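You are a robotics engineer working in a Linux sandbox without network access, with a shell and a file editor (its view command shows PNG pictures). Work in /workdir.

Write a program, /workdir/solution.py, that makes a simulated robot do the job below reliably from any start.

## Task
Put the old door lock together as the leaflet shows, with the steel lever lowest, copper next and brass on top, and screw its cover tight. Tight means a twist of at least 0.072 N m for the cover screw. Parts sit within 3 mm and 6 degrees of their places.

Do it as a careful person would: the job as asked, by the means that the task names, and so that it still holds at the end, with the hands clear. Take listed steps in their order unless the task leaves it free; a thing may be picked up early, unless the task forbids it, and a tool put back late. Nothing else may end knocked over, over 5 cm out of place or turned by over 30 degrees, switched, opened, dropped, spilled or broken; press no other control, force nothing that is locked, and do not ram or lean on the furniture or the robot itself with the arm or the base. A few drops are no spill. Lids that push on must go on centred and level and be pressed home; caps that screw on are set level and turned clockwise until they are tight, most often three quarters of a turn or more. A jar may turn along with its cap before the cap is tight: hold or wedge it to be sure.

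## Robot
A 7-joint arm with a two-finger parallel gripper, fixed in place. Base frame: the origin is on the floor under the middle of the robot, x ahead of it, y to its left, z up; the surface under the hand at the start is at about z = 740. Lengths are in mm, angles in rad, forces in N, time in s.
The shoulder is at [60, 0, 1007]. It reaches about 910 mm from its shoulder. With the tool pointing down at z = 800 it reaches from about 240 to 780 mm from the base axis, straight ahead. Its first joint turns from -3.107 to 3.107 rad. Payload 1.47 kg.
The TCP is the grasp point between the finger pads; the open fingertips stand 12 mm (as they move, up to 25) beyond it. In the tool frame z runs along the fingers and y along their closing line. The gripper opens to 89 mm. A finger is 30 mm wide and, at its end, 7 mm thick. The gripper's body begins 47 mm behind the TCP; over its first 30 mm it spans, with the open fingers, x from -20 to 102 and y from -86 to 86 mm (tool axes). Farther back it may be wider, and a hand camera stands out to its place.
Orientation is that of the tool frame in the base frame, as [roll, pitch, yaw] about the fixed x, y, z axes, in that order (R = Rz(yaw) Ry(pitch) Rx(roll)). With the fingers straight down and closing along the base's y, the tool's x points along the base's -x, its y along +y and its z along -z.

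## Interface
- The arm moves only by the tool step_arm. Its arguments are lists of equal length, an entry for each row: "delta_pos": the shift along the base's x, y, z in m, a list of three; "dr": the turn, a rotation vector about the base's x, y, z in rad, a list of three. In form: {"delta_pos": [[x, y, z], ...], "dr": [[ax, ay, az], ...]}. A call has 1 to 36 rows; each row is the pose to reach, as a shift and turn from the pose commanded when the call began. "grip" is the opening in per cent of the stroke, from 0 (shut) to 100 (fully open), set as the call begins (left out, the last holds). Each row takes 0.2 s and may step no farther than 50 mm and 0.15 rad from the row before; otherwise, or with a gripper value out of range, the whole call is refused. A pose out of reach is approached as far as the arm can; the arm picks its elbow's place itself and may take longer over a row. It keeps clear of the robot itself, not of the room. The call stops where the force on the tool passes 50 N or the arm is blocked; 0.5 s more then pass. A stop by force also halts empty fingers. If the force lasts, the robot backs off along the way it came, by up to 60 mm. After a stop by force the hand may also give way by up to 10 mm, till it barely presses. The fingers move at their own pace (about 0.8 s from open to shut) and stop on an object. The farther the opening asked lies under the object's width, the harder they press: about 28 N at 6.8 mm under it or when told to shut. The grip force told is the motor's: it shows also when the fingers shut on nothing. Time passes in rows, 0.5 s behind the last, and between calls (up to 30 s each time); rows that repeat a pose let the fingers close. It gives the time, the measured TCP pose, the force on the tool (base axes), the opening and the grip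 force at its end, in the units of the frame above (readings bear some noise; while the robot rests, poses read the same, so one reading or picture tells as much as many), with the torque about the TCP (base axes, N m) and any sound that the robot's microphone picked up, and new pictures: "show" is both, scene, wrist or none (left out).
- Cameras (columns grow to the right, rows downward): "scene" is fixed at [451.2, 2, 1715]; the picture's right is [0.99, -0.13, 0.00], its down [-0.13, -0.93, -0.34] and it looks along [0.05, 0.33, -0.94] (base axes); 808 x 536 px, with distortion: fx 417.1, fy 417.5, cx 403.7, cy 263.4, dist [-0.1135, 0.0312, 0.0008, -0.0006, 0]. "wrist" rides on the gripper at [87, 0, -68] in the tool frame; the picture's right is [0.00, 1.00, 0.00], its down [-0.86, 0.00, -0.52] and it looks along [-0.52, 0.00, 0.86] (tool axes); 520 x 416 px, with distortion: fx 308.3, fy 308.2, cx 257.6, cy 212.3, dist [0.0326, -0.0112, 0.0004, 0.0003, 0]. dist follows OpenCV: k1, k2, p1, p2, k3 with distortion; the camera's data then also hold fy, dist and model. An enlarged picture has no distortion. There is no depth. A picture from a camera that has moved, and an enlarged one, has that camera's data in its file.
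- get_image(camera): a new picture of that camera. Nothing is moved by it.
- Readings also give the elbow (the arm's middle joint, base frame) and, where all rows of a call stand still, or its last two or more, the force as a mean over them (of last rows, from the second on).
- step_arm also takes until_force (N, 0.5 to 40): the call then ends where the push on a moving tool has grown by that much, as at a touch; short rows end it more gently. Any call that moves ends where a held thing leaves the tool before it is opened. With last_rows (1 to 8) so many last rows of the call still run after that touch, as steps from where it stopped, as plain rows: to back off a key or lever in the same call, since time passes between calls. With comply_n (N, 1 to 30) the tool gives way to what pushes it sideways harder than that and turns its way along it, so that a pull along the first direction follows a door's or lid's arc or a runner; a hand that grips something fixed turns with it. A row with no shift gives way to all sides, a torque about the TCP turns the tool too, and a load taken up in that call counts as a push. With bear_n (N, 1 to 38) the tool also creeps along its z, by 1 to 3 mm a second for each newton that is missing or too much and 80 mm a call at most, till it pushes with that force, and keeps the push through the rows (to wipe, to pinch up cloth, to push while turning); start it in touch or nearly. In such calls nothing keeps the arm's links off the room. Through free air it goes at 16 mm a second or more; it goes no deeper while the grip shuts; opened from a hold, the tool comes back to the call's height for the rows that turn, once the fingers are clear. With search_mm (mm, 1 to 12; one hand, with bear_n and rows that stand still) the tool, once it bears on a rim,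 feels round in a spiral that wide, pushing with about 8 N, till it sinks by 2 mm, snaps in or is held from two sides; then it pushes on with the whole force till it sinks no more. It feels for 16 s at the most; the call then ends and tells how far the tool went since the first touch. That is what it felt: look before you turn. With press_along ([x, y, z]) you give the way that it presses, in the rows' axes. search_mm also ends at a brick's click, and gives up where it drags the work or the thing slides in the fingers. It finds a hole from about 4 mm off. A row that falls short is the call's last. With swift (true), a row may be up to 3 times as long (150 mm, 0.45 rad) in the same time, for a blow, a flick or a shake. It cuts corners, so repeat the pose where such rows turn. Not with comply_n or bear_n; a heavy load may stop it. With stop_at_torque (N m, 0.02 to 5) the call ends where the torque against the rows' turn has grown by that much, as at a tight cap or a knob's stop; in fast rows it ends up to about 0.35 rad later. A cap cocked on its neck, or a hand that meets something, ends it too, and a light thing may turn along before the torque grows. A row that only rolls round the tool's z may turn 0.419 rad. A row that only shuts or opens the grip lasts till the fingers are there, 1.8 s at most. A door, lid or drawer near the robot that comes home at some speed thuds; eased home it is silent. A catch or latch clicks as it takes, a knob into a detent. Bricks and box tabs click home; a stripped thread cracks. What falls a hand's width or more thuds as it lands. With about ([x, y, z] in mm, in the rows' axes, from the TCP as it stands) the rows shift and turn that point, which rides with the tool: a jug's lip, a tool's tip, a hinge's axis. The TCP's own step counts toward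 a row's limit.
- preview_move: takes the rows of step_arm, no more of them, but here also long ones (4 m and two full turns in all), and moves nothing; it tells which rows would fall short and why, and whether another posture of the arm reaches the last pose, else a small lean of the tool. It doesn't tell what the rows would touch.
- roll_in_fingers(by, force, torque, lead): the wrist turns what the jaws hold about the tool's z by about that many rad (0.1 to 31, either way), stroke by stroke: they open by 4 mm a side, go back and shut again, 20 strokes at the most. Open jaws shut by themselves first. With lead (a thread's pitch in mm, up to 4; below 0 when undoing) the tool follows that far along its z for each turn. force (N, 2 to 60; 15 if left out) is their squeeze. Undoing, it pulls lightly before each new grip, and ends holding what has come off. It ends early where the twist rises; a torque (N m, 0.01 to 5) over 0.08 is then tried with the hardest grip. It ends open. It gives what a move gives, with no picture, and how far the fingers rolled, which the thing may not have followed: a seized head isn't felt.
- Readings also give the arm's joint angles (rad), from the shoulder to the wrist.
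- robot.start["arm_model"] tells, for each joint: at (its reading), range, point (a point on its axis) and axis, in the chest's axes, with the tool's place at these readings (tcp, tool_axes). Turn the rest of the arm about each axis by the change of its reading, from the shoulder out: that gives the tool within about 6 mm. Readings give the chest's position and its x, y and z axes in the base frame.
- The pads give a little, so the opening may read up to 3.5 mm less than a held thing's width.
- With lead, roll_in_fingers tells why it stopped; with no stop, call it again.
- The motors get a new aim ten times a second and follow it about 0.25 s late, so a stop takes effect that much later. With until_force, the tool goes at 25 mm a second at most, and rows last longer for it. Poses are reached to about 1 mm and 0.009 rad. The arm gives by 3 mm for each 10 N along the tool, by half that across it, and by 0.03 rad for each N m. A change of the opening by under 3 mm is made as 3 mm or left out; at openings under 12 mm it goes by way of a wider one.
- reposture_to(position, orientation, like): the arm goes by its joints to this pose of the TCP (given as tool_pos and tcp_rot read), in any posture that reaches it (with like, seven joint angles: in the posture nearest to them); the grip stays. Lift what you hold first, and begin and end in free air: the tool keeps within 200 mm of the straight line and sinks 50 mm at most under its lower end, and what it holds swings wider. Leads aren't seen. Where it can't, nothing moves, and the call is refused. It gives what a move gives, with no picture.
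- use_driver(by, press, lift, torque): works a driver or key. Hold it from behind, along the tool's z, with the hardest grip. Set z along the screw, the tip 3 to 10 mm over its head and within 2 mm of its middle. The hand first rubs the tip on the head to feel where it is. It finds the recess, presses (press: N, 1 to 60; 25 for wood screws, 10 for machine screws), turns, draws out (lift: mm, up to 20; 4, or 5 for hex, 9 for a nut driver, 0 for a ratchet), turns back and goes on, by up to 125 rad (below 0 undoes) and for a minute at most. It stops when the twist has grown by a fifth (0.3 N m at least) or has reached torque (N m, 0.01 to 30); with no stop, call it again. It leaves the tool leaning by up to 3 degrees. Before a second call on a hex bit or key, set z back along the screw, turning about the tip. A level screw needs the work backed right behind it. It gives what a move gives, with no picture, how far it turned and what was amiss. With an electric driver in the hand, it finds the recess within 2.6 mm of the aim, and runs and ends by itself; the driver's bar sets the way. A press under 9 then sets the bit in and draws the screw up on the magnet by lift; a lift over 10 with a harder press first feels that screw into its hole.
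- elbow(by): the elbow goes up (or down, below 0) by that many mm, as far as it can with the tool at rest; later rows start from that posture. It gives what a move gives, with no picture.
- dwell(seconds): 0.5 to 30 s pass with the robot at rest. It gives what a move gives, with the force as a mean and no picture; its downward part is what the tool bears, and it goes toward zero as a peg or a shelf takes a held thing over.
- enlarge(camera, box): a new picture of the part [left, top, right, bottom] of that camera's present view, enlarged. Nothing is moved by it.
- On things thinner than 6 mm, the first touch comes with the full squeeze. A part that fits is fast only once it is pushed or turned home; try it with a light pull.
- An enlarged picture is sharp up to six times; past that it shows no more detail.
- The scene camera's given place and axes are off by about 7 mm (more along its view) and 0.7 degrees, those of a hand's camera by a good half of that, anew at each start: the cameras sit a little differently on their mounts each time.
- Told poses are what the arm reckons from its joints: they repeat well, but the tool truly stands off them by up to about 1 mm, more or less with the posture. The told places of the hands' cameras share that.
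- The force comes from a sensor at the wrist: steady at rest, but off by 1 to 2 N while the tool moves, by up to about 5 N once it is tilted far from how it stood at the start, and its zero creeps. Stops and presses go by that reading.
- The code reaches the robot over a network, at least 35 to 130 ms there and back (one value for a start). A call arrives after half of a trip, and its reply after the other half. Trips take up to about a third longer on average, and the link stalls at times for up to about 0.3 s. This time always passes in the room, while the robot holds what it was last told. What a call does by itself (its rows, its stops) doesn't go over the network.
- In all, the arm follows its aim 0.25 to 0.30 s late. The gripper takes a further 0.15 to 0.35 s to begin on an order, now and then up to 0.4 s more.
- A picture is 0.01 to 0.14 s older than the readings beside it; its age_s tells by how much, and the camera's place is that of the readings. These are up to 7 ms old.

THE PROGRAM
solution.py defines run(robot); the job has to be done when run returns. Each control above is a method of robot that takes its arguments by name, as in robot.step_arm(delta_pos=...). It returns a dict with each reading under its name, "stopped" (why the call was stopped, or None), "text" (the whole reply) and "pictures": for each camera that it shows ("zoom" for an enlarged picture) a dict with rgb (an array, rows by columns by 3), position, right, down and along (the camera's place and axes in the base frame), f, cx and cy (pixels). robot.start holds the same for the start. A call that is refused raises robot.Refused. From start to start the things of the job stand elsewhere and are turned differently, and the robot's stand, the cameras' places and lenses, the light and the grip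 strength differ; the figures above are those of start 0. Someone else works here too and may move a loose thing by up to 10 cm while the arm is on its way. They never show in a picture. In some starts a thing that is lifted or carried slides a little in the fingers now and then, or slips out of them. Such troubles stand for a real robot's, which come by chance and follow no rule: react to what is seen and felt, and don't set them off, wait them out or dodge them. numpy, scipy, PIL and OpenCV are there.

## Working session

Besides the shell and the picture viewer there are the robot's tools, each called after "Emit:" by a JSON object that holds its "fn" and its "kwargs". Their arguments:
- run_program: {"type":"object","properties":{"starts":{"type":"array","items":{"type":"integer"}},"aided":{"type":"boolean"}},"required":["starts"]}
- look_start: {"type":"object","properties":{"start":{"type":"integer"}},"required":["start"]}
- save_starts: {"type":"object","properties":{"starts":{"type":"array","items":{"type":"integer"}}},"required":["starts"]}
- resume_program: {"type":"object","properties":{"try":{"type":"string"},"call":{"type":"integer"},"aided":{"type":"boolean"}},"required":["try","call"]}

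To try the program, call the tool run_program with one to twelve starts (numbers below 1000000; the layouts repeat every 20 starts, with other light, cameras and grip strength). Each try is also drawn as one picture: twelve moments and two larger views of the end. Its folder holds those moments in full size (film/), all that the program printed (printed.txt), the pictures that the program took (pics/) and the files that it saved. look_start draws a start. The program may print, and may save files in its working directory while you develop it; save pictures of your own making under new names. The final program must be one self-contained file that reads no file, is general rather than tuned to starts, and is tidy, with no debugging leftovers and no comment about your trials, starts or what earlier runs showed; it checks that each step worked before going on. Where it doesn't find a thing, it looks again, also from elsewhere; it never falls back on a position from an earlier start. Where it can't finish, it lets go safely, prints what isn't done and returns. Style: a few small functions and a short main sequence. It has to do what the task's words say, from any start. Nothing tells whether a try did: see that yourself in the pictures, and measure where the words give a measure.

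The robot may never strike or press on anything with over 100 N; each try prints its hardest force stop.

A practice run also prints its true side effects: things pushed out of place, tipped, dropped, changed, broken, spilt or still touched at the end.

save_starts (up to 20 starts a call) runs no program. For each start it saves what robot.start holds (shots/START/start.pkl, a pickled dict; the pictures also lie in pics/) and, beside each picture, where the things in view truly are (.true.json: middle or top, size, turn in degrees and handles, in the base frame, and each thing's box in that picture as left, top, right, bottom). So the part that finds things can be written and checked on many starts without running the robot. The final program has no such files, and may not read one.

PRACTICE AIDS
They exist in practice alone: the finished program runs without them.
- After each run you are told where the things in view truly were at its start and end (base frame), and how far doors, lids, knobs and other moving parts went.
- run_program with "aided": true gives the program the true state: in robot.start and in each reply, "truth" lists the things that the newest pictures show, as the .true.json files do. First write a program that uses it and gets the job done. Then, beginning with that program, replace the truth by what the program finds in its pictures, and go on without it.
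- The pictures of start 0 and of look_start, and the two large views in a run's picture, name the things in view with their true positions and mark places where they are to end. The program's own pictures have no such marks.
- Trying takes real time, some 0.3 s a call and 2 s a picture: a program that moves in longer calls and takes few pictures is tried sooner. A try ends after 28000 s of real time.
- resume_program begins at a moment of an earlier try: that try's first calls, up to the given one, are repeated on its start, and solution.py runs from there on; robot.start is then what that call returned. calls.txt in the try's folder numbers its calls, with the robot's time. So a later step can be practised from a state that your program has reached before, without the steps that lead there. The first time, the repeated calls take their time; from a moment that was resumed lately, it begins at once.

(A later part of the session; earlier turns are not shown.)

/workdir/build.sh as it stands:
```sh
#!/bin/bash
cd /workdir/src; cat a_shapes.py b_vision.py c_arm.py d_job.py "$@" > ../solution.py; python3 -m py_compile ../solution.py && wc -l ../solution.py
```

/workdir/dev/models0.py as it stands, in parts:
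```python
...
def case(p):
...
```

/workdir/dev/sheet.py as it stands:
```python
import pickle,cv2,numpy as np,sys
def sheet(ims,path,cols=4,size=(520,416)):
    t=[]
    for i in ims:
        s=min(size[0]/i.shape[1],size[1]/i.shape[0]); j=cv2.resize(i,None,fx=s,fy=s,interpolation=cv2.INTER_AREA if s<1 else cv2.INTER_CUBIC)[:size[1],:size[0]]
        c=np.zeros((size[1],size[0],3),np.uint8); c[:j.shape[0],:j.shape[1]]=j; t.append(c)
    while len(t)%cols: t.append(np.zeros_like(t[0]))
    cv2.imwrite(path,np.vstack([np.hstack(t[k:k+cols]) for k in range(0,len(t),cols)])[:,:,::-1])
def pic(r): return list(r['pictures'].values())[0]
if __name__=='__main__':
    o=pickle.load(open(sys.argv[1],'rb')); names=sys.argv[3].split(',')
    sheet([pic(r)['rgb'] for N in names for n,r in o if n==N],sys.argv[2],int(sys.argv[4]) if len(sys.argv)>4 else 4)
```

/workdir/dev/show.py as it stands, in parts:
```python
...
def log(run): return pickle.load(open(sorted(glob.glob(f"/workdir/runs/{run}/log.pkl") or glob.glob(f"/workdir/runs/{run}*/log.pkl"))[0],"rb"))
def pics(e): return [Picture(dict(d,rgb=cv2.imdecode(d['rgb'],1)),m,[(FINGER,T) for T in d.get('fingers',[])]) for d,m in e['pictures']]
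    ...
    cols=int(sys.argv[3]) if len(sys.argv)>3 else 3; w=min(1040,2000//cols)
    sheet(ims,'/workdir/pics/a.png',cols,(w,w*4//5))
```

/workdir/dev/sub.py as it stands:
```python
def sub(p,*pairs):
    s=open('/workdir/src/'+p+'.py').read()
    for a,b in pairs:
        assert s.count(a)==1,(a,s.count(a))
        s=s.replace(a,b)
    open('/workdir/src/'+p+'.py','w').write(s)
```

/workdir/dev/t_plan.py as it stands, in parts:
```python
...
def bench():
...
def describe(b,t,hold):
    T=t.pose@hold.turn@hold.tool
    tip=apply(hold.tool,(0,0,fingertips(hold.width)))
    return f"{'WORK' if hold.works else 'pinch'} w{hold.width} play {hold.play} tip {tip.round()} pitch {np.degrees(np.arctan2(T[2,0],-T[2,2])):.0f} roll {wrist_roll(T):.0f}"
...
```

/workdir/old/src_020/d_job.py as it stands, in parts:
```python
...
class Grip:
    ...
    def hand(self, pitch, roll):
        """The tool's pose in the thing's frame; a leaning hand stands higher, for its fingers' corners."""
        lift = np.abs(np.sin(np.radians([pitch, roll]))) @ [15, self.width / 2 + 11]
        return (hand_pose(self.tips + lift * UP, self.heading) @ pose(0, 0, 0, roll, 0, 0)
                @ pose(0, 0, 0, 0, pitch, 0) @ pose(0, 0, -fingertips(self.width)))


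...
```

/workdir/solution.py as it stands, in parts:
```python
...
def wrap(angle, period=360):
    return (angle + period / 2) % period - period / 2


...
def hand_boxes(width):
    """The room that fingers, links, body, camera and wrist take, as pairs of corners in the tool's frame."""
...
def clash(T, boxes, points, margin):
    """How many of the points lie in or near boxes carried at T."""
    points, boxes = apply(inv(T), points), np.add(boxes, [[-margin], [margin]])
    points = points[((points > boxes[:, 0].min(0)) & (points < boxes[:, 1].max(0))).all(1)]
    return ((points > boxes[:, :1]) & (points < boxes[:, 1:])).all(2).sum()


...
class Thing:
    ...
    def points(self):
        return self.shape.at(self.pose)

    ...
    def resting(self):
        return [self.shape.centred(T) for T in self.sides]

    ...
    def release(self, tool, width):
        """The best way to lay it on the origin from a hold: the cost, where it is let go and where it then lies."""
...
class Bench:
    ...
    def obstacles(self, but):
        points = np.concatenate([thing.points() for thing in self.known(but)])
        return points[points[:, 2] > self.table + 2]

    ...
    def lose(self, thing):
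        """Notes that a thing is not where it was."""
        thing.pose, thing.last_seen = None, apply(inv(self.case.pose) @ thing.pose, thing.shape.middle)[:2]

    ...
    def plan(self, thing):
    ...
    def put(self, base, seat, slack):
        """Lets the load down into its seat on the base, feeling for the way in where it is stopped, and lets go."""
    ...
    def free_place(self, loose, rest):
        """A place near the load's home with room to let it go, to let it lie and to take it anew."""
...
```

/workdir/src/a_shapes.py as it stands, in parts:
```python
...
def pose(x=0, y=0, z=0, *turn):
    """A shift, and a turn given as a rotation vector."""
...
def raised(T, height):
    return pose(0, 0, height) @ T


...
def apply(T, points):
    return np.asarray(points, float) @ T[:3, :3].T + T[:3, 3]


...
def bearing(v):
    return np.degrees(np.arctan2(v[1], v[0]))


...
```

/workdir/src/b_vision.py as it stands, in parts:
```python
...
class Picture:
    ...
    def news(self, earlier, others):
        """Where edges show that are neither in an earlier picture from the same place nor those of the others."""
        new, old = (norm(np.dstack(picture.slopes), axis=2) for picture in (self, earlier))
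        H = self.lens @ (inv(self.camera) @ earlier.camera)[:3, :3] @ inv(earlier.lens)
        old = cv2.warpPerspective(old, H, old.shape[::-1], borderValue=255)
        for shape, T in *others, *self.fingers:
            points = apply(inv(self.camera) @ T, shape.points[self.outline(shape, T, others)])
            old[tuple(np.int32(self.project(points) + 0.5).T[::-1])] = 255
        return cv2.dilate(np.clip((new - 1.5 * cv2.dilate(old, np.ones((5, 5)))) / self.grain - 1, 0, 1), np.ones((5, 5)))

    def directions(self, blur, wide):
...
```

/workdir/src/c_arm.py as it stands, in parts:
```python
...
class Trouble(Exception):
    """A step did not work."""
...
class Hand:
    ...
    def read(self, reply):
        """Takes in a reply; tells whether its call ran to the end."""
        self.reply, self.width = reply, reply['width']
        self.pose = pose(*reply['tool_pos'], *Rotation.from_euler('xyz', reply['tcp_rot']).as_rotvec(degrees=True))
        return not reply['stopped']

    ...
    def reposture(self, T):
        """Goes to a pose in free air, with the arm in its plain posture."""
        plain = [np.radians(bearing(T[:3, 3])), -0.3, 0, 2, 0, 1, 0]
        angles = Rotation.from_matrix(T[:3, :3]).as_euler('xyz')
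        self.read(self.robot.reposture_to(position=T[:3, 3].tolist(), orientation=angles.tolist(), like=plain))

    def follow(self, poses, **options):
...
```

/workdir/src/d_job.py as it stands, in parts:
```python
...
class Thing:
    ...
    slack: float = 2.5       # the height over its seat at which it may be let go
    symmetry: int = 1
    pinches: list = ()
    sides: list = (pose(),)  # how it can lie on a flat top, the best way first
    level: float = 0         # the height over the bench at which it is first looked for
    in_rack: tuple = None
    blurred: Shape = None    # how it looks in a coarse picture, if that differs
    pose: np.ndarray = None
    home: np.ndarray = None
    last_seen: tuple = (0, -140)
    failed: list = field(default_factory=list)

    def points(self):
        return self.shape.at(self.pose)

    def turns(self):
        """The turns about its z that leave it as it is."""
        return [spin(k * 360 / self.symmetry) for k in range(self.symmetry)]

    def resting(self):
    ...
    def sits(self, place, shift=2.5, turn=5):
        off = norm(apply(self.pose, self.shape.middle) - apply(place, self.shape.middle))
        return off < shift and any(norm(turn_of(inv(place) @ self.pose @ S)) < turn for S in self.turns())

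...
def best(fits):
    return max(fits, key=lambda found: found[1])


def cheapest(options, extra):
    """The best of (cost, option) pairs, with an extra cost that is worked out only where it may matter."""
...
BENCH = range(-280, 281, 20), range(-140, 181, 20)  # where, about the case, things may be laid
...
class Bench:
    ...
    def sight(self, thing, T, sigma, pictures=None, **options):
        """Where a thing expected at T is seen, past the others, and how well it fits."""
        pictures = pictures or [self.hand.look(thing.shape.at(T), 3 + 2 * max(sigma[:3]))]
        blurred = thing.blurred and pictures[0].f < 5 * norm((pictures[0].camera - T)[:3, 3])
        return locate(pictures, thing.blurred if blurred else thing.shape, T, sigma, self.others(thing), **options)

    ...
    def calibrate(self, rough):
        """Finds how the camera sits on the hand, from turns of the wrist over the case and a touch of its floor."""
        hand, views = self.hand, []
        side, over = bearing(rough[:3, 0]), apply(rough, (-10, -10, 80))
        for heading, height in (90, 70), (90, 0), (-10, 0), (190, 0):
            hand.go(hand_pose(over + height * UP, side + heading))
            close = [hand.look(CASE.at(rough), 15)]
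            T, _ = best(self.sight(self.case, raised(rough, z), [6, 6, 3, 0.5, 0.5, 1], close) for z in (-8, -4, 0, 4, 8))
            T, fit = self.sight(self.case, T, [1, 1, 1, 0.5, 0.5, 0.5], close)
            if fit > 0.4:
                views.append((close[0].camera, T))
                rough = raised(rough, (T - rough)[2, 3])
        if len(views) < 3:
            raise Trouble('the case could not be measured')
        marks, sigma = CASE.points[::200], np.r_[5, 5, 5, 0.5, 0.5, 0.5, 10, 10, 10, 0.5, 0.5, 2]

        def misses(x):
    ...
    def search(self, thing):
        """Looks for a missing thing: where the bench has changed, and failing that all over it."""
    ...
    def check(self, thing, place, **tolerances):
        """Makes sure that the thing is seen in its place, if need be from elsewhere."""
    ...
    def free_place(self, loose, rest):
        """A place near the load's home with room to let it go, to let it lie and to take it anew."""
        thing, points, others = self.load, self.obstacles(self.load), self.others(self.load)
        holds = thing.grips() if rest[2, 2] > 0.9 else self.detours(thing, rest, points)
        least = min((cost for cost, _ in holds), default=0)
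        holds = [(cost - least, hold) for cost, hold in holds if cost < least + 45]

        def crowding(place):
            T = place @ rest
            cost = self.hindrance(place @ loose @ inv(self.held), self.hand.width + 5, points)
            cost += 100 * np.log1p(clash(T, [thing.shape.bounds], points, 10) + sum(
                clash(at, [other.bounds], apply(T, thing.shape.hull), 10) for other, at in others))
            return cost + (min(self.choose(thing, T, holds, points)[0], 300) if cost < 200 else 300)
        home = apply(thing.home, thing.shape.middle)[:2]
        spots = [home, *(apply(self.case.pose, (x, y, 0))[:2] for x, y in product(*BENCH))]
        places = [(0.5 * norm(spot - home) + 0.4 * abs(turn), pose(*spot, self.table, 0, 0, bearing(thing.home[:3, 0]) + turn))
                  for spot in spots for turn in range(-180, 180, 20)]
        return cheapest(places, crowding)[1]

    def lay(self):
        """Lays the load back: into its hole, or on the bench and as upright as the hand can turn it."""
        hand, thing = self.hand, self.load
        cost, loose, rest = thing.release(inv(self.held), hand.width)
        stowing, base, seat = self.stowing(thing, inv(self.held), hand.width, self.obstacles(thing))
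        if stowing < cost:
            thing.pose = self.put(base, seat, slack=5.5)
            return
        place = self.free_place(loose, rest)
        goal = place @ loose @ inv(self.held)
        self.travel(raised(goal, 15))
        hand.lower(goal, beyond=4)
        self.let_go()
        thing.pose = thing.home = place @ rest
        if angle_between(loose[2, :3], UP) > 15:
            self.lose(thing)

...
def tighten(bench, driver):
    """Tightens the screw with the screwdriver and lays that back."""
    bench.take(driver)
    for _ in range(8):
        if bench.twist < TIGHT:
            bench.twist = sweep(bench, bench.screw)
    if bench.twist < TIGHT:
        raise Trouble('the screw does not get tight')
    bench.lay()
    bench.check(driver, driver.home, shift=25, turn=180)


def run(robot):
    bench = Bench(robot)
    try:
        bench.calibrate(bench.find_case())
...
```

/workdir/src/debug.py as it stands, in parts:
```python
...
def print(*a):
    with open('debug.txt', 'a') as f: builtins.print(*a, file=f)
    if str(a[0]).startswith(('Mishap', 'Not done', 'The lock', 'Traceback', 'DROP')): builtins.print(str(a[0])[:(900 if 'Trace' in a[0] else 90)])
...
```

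View /workdir/runs/029_start60/film.png

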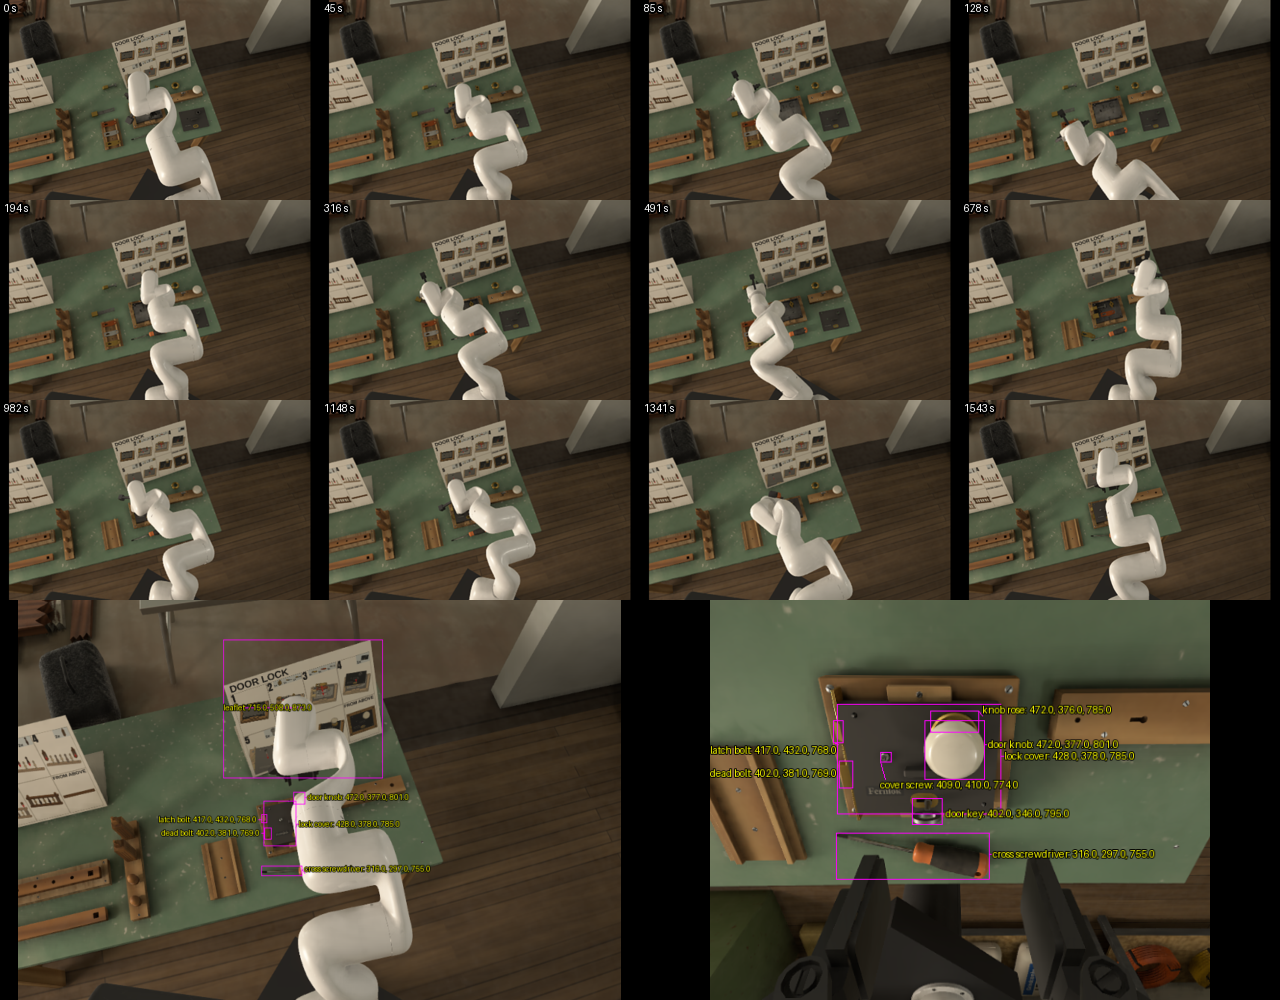

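```bash
cd /workdir/dev; cat > levers.py <<'E'
"""levers.py RUN starts : the picture that checked each lever in its seat"""
from show import *
ims=[]
for s in eval('['+sys.argv[2]+']'):
    L=log(f'{sys.argv[1]}_start{s}')
    for name in 'LEVER14','LEVER15','LEVER16':
        e=[e for e in L if e['shape']==name and list(e['sigma'])==[1,1,1,1,1,2]][-1]
        p=pics(e)[0]; im=np.clip(p.rgb*min(3,230/np.percentile(p.rgb,99)),0,255).astype(np.uint8)
        ims.append(cv2.putText(im,f"{s} {name[-2:]} {e['fit']:.2f}",(8,40),0,1.2,(255,255,0),2))
sheet(ims,'/workdir/pics/a.png',6,(320,256))
E
python3 levers.py 029 52,53,54,55,56,57,58,59,60,61,62,63; cd ..; for s in 52 53 54 55 56 57 58 59 60 61 62 63; do echo "$s $(grep -E '   turn 0 ' runs/029_start$s/debug.txt | grep -o 'M \[[^]]*\]' | tr '\n' ' ') sweeps $(grep -c '== sweep' runs/029_start$s/debug.txt)"; done
```

```text
52 M [-0.2, -0.02, 0.06] M [-0.29, 0.06, -0.02] M [-0.23, 0.01, 0.1] M [-0.36, 0.01, 0.08] M [-0.26, -0.01, 0.12] M [-0.22, -0.02, 0.13]  sweeps 1
53 M [-0.18, -0.17, 0.09] M [-0.27, -0.21, 0.09] M [-0.3, -0.17, 0.15] M [-0.18, -0.15, 0.09] M [-0.32, -0.21, 0.18] M [-0.24, -0.19, 0.14]  sweeps 1
54 M [-0.14, -0.21, 0.16] M [-0.15, -0.15, 0.09] M [-0.09, -0.21, 0.25] M [-0.07, -0.23, 0.22]  sweeps 1
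55 M [-0.39, -0.08, 0.06] M [-0.28, -0.14, 0.02] M [-0.33, -0.08, 0.11] M [-0.33, -0.11, 0.09] M [-0.28, -0.2, 0.14] M [-0.37, -0.09, 0.1]  sweeps 1
56 M [-0.2, -0.25, 0.31] M [-0.21, -0.27, 0.3] M [-0.3, -0.26, 0.31] M [-0.3, -0.29, 0.25] M [-0.24, -0.3, 0.34] M [-0.24, -0.26, 0.3] M [-0.32, -0.33, 0.38] M [-0.27, -0.33, 0.38]  sweeps 1
57 M [-0.27, -0.04, 0.07] M [-0.23, -0.09, 0.07] M [-0.18, -0.15, 0.19] M [-0.19, -0.15, 0.17]  sweeps 1
58 M [-0.4, 0.26, 0.08] M [-0.4, 0.24, 0.04] M [-0.31, 0.27, 0.14] M [-0.31, 0.25, 0.13] M [-0.33, 0.27, 0.09] M [-0.34, 0.3, 0.09] M [-0.35, 0.31, 0.21] M [-0.32, 0.28, 0.1]  sweeps 1
59 M [-0.16, -0.01, 0.06] M [-0.23, -0.03, 0.03] M [-0.16, -0.04, 0.13] M [-0.09, -0.01, 0.1]  sweeps 1
60 M [-0.15, -0.16, 0.1] M [-0.12, -0.13, 0.06] M [-0.16, -0.15, 0.14] M [-0.12, -0.15, 0.13]  sweeps 1
61 M [-0.06, -0.02, 0.16] M [-0.01, 0.0, 0.16] M [-0.01, 0.06, 0.2] M [0.0, 0.06, 0.19]  sweeps 1
62 M [-0.31, 0.03, -0.01] M [-0.31, 0.02, -0.02] M [-0.32, -0.01, 0.08] M [-0.31, -0.02, 0.04]  sweeps 1
63 M [-0.13, -0.08, 0.11] M [-0.11, -0.05, 0.08] M [-0.23, -0.07, 0.14] M [-0.08, -0.07, 0.1]  sweeps 1
```

View /workdir/pics/a.png

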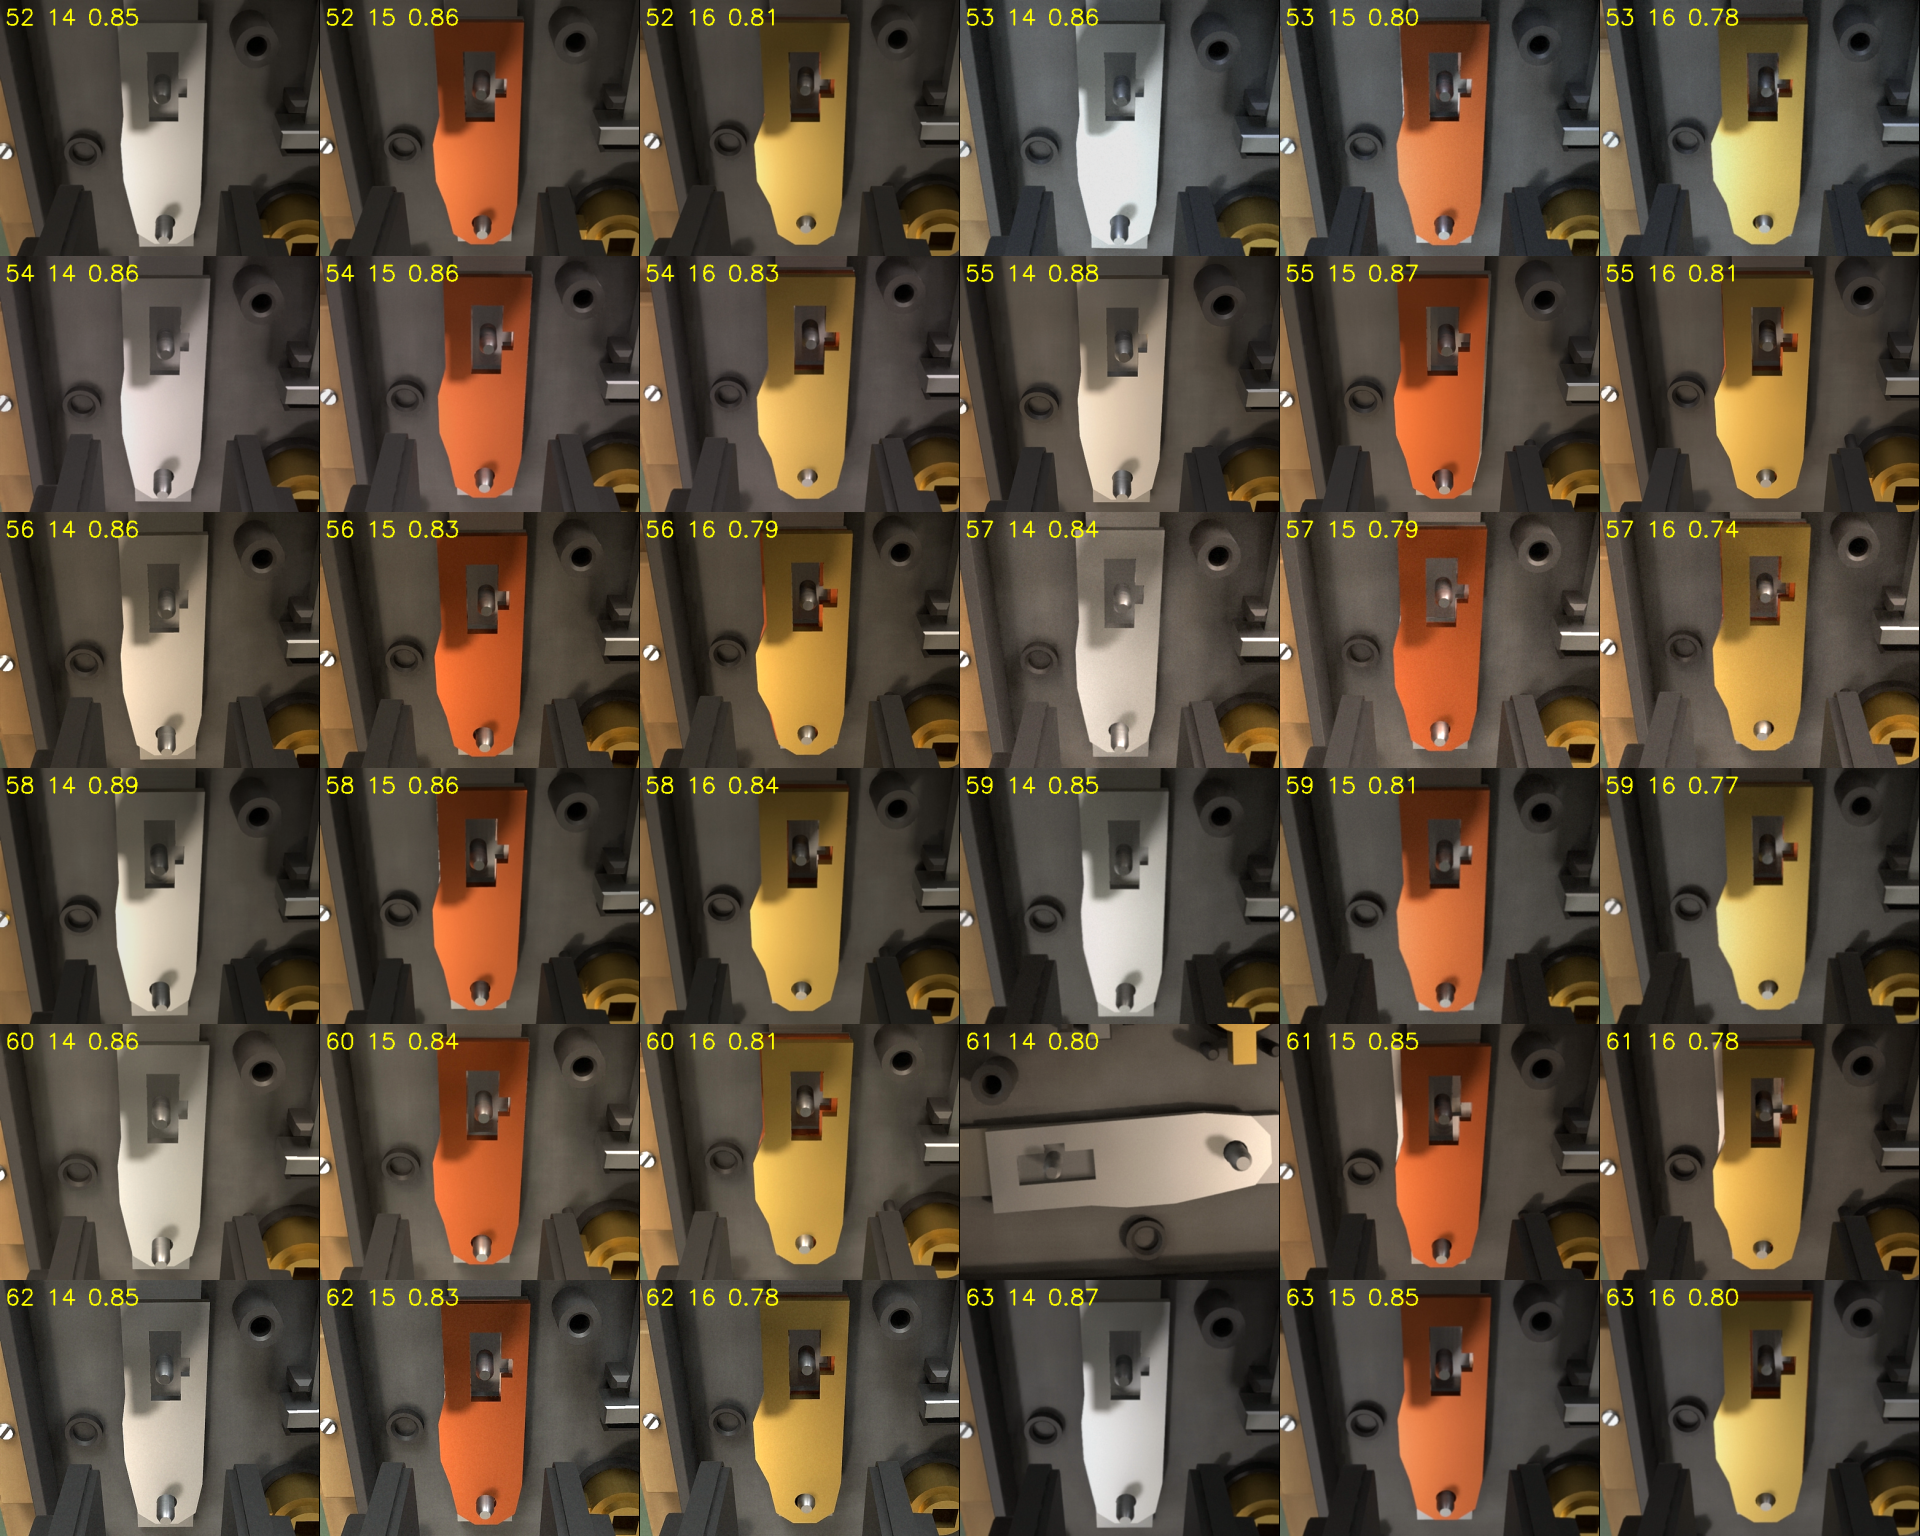

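```bash
cd /workdir; python3 - <<'E'
import re
for s in range(52,64):
    L=open(f'runs/029_start{s}/debug.txt').read().split('== sweep')[1].split('== lay')[0].split('\n')
    out=[]
    for l in L:
        m=re.search(r'M \[([^]]*)\]',l)
        if not m: continue
        z=float(m.group(1).split(',')[2])
        k='h' if 'held' in l else 'L' if 'lowered' in l else '' if 'turn 6' in l else '*' if 'turn 0' in l else '?'
        out.append(f'{k}{z*100:.0f}')
    print(s,' '.join(out))
E
awk 'length>120{print FILENAME": "FNR": "length}' src/[abcd]_*.py; python3 -m pyflakes <(cat src/[abcd]_*.py) 2>&1 | head
```

```text
52 h-7 h-6 L-6 -6 -9 -11 -7 -6 -6 -4 3 8 14 *6 *-2 17 *10 *8 19 *12 *13
53 h-3 h-1 L-2 -5 -5 -3 -4 -2 -1 3 3 15 16 *9 *9 26 *15 *9 25 *18 *14
54 h-1 h1 L2 1 -1 2 2 2 4 3 13 11 14 21 28 *16 *9 32 *25 *22
55 h-9 h-7 L-8 -8 -3 3 8 15 *6 *2 13 *11 *9 25 *14 *10
56 h17 h15 L12 15 12 15 13 14 15 16 23 29 31 38 *31 *30 41 *31 *25 37 *34 *30 47 *38 *38
57 h-7 h-5 L-9 -9 -10 -8 -8 -2 2 3 10 12 *7 *7 19 *19 *17
58 h-5 h-2 L-1 -4 -6 -3 -4 -6 -4 -2 0 7 13 17 *8 *4 18 *14 *13 20 *9 *9 28 *21 *10
59 h-4 h-3 L-7 -9 -7 -6 -9 -5 -6 -5 -2 7 14 *6 *3 17 *13 *10
60 h-5 h-3 L-2 -4 -2 -3 -4 -1 -2 2 8 17 *10 *6 19 *14 *13
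61 h5 h4 L2 1 1 0 1 4 4 9 13 19 21 *16 *16 27 *20 *19
62 h-13 h-15 L-15 -16 -16 -17 -16 -17 -15 -14 -8 -2 3 7 *-1 *-2 12 *8 *4
63 h-4 h-3 L-6 -7 -6 -6 -7 -2 -5 0 5 8 14 *11 *8 17 *14 *10
src/b_vision.py: 39: 122
src/d_job.py: 281: 122
src/d_job.py: 479: 128
src/d_job.py: 641: 127
python3.13: No module named pyflakes
```

```bash
cd /workdir/dev; cat > /tmp/e.py <<'E'
from sub import sub
sub('b_vision',
("""        return cv2.dilate(np.clip((new - 1.5 * cv2.dilate(old, np.ones((5, 5)))) / self.grain - 1, 0, 1), np.ones((5, 5)))
""","""        near = np.ones((5, 5))
        return cv2.dilate(np.clip((new - 1.5 * cv2.dilate(old, near)) / self.grain - 1, 0, 1), near)
"""))
sub('c_arm',
('''with the arm in its plain posture."""''','''with the arm in its plain posture, if it can."""'''),
("""        self.read(self.robot.reposture_to(position=T[:3, 3].tolist(), orientation=angles.tolist(), like=plain))
""","""        with suppress(self.robot.Refused):
            self.read(self.robot.reposture_to(position=T[:3, 3].tolist(), orientation=angles.tolist(), like=plain))
"""))
sub('d_job',
("""            T, _ = best(self.sight(self.case, raised(rough, z), [6, 6, 3, 0.5, 0.5, 1], close) for z in (-8, -4, 0, 4, 8))
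""","""            T, _ = best(self.sight(self.case, raised(rough, z), [6, 6, 3, 0.5, 0.5, 1], close) for z in range(-8, 9, 4))
"""),
("""        home = apply(thing.home, thing.shape.middle)[:2]
        spots = [home, *(apply(self.case.pose, (x, y, 0))[:2] for x, y in product(*BENCH))]
        places = [(0.5 * norm(spot - home) + 0.4 * abs(turn), pose(*spot, self.table, 0, 0, bearing(thing.home[:3, 0]) + turn))
                  for spot in spots for turn in range(-180, 180, 20)]
        return cheapest(places, crowding)[1]
""","""
        def straying(shift, turn):
            return 0.5 * shift + 0.4 * turn + 500 * (thing is self.driver and (shift > 30 or turn > 20))
        home, heading = apply(thing.home, thing.shape.middle)[:2], bearing(thing.home[:3, 0])
        spots = [home, *(apply(self.case.pose, (x, y, 0))[:2] for x, y in product(*BENCH))]
        places = [(straying(norm(spot - home), abs(turn)), pose(*spot, self.table, 0, 0, heading + turn))
                  for spot in spots for turn in range(-180, 180, 20)]
        return cheapest(places, crowding)[1]
"""),
("""        thing.pose = thing.home = place @ rest
""","""        thing.pose = place @ rest
"""),
("""    bench.lay()
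    bench.check(driver, driver.home, shift=25, turn=180)
""","""    bench.lay()
    if driver.pose is None:
        bench.search(driver)
    bench.check(driver, driver.pose, shift=25, turn=180)
    if not driver.sits(driver.home, shift=45, turn=180):
        raise Trouble('it does not lie where it was taken')
"""),
("""    home: np.ndarray = None
    last_seen: tuple = (0, -140)
    failed: list = field(default_factory=list)
""","""    home: np.ndarray = None  # where it was first taken
    last_seen: tuple = (0, 0)
    failed: list = field(default_factory=list)  # the tool's poses that did not get hold of it
"""))
E
sed -n 479p ../src/d_job.py; grep -n "last_seen" ../src/d_job.py
```

```text
        """The cost of having the hand at T: for twisting or stretching its wrist, and for coming near the top or the points."""
67:    last_seen: tuple = (0, -140)
402:        thing.pose, thing.last_seen = None, apply(inv(self.case.pose) @ thing.pose, thing.shape.middle)[:2]
420:        seen /= 1 + norm(grid[..., :2] - thing.last_seen, axis=2) / 80
```

```bash
cd /workdir/dev; python3 - <<'E'
s=open('/tmp/e.py').read()
a=s.index('("""    bench.lay()\n'); b=s.index('("""    home: np.ndarray = None\n')
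s=s[:a]+'''("""    bench.lay()
    bench.check(driver, driver.home, shift=25, turn=180)
""","""    bench.check(driver, bench.lay(), shift=25, turn=180)
"""),
("""            thing.pose = self.put(base, seat, slack=5.5)
            return
""","""            thing.pose = self.put(base, seat, slack=5.5)
            return thing.pose
"""),
("""            self.lose(thing)

    def recover""","""            self.lose(thing)
        return place @ rest

    def recover"""),
("Lays the load back: into its hole, or on the bench and as upright as the hand can turn it.","Lays the load into its hole, or on the bench and as upright as the hand can turn it; returns where."),
("The cost of having the hand at T: for twisting or stretching its wrist, and for coming near the top or the points.","The cost of having the hand at T: for straining its wrist, and for coming near the top or the points."),
'''+s[b:]
s=s.replace('shift > 30 or','shift > 35 or')
open('/tmp/e.py','w').write(s)
E
PYTHONPATH=. python3 /tmp/e.py; cd ..; ./build.sh; awk 'length>120{print FNR": "length}' solution.py; python3 - <<'E'
import ast,re,collections
s=open('/workdir/solution.py').read(); t=ast.parse(s)
words=collections.Counter(re.findall(r'[A-Za-z_]\w*',s))
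names=set()
for n in ast.walk(t):
    if isinstance(n,(ast.FunctionDef,ast.ClassDef)): names.add(n.name)
    elif isinstance(n,ast.alias): names.add(n.asname or n.name)
    elif isinstance(n,ast.Name) and isinstance(n.ctx,ast.Store): names.add(n.id)
    elif isinstance(n,ast.Attribute) and isinstance(n.ctx,ast.Store): names.add(n.attr)
    elif isinstance(n,ast.arg): names.add(n.arg)
print('used once:',[n for n in names if words[n]<2])
for f in ast.walk(t):
    if isinstance(f,ast.FunctionDef):
        st={n.id for n in ast.walk(f) if isinstance(n,ast.Name) and isinstance(n.ctx,ast.Store)}|{a.arg for a in f.args.args}
        ld={n.id for n in ast.walk(f) if isinstance(n,ast.Name) and isinstance(n.ctx,ast.Load)}
        if st-ld-{'_','self'}: print(f.name,st-ld-{'_','self'})
E
grep -n -i -E 'open\(|pickle|truth|debug|trial|start [0-9]|print' solution.py; cd dev; python3 t_plan.py 0 screwdriver | tail -n +13
```

```text
1425 ../solution.py
used once: []
1324:                print(f'Mishap with the {name}: {trouble}')
1421:        print(f'The lock is put together; its screw held {bench.twist:.2f} N m.')
1423:        print(f'Not done: {", ".join(part.name for part in bench.todo)}; {trouble}')
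screwdriver side 0 [0.05 0.   1.  ]
     WORK w32 play 9 tip [148.   0.   3.] pitch 52 roll -45 | cost 19 tilt 9 fall -0 lean 51 rest 3 at [ -21.21 -132.94] 1 0.0s 0.3s
     WORK w32 play 9 tip [148.   0.  -1.] pitch 52 roll 101
```

```bash
cd /workdir/dev; cat > t_home.py <<'E'
exec(open('t_plan.py').read().split("if __name__")[0])
b=bench(); t=b.driver
for p in b.parts[:8]: p.pose=p.base.pose@pose(*p.seat)
for x,y,a in (323,323,130),(331,296,143),(308,296,147),(312,318,134),(319,300,136),(313,328,124),(336,268,142),(345,300,128):
    t.pose=t.home=pose(x,y,740,0,0,a-180)@t.resting()[0]
    h=b.plan(t); b.load,b.held,b.hand.width=t,inv(h.tool),h.width
    c,loose,rest=t.release(h.tool,h.width); P=b.free_place(loose,rest); H=P@loose@h.tool
    print(x,y,a,describe(b,t,h),'-> shift %.0f turn %.0f'%(norm(P[:2,3]-(x,y)),wrap(bearing(P[:3,0])-a+180)),[int(clash(H,hand_boxes(h.width+5),b.obstacles(t),m)) for m in (.5,2,6)])
E
python3 t_home.py; sed -n '/^# -* the job/,$p' ../solution.py | tail -42
```

```text
323 323 130 WORK w32 play 9 tip [148.   0.   3.] pitch 52 roll 98 -> shift 27 turn 0 [0, 0, 0]
331 296 143 pinch w32 play 9 tip [150.   0. -10.] pitch -0 roll -73 -> shift 0 turn -20 [0, 0, 0]
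308 296 147 WORK w32 play 9 tip [148.   0.   3.] pitch 52 roll 116 -> shift 0 turn -20 [0, 0, 0]
312 318 134 WORK w32 play 9 tip [148.   0.   3.] pitch 52 roll 101 -> shift 15 turn 0 [0, 0, 0]
319 300 136 WORK w32 play 9 tip [148.   0.  -1.] pitch 52 roll 101 -> shift 0 turn 0 [0, 0, 0]
313 328 124 WORK w32 play 9 tip [148.   0.  -1.] pitch 52 roll 86 -> shift 0 turn 0 [0, 0, 0]
336 268 142 WORK w32 play 9 tip [148.   0.  -0.] pitch 57 roll 112 -> shift 0 turn 0 [0, 0, 0]
345 300 128 WORK w32 play 9 tip [148.   0.  -1.] pitch 52 roll 95 -> shift 6 turn 0 [0, 0, 0]
    for height in 8, 5:
        goal = over(bench.aim(screw))
        hand.settle(raised(goal, height))
    zero, held = hand.reply['moment'][2], 0
    hand.lower(goal, beyond=5)
    for _ in range(17):
        if held < TIGHT and twist(6) > TIGHT:
            held = (twist(0) + twist(0)) / 2
    hand.rise(12)
    hand.go(raised(goal, 12))
    return held


def tighten(bench, driver):
    """Tightens the screw with the screwdriver and lays that back."""
    bench.take(driver)
    for _ in range(8):
        if bench.twist < TIGHT:
            bench.twist = sweep(bench, bench.screw)
    if bench.twist < TIGHT:
        raise Trouble('the screw does not get tight')
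    bench.check(driver, bench.lay(), shift=25, turn=180)


def run(robot):
    bench = Bench(robot)
    try:
        bench.calibrate(bench.find_case())
        bench.persist(Bench.take_stock)
        for part in bench.parts:
            bench.persist(fit, part)
            if part.shape is COVER:
                bench.persist(Bench.memorise)
            if part is bench.screw:
                bench.persist(run_down, part)
                bench.persist(tighten, bench.driver)
            bench.todo.remove(part)
        print(f'The lock is put together; its screw held {bench.twist:.2f} N m.')
    except (Trouble, robot.Refused) as trouble:
        print(f'Not done: {", ".join(part.name for part in bench.todo)}; {trouble}')
        bench.recover()
    bench.hand.rise(120)
```

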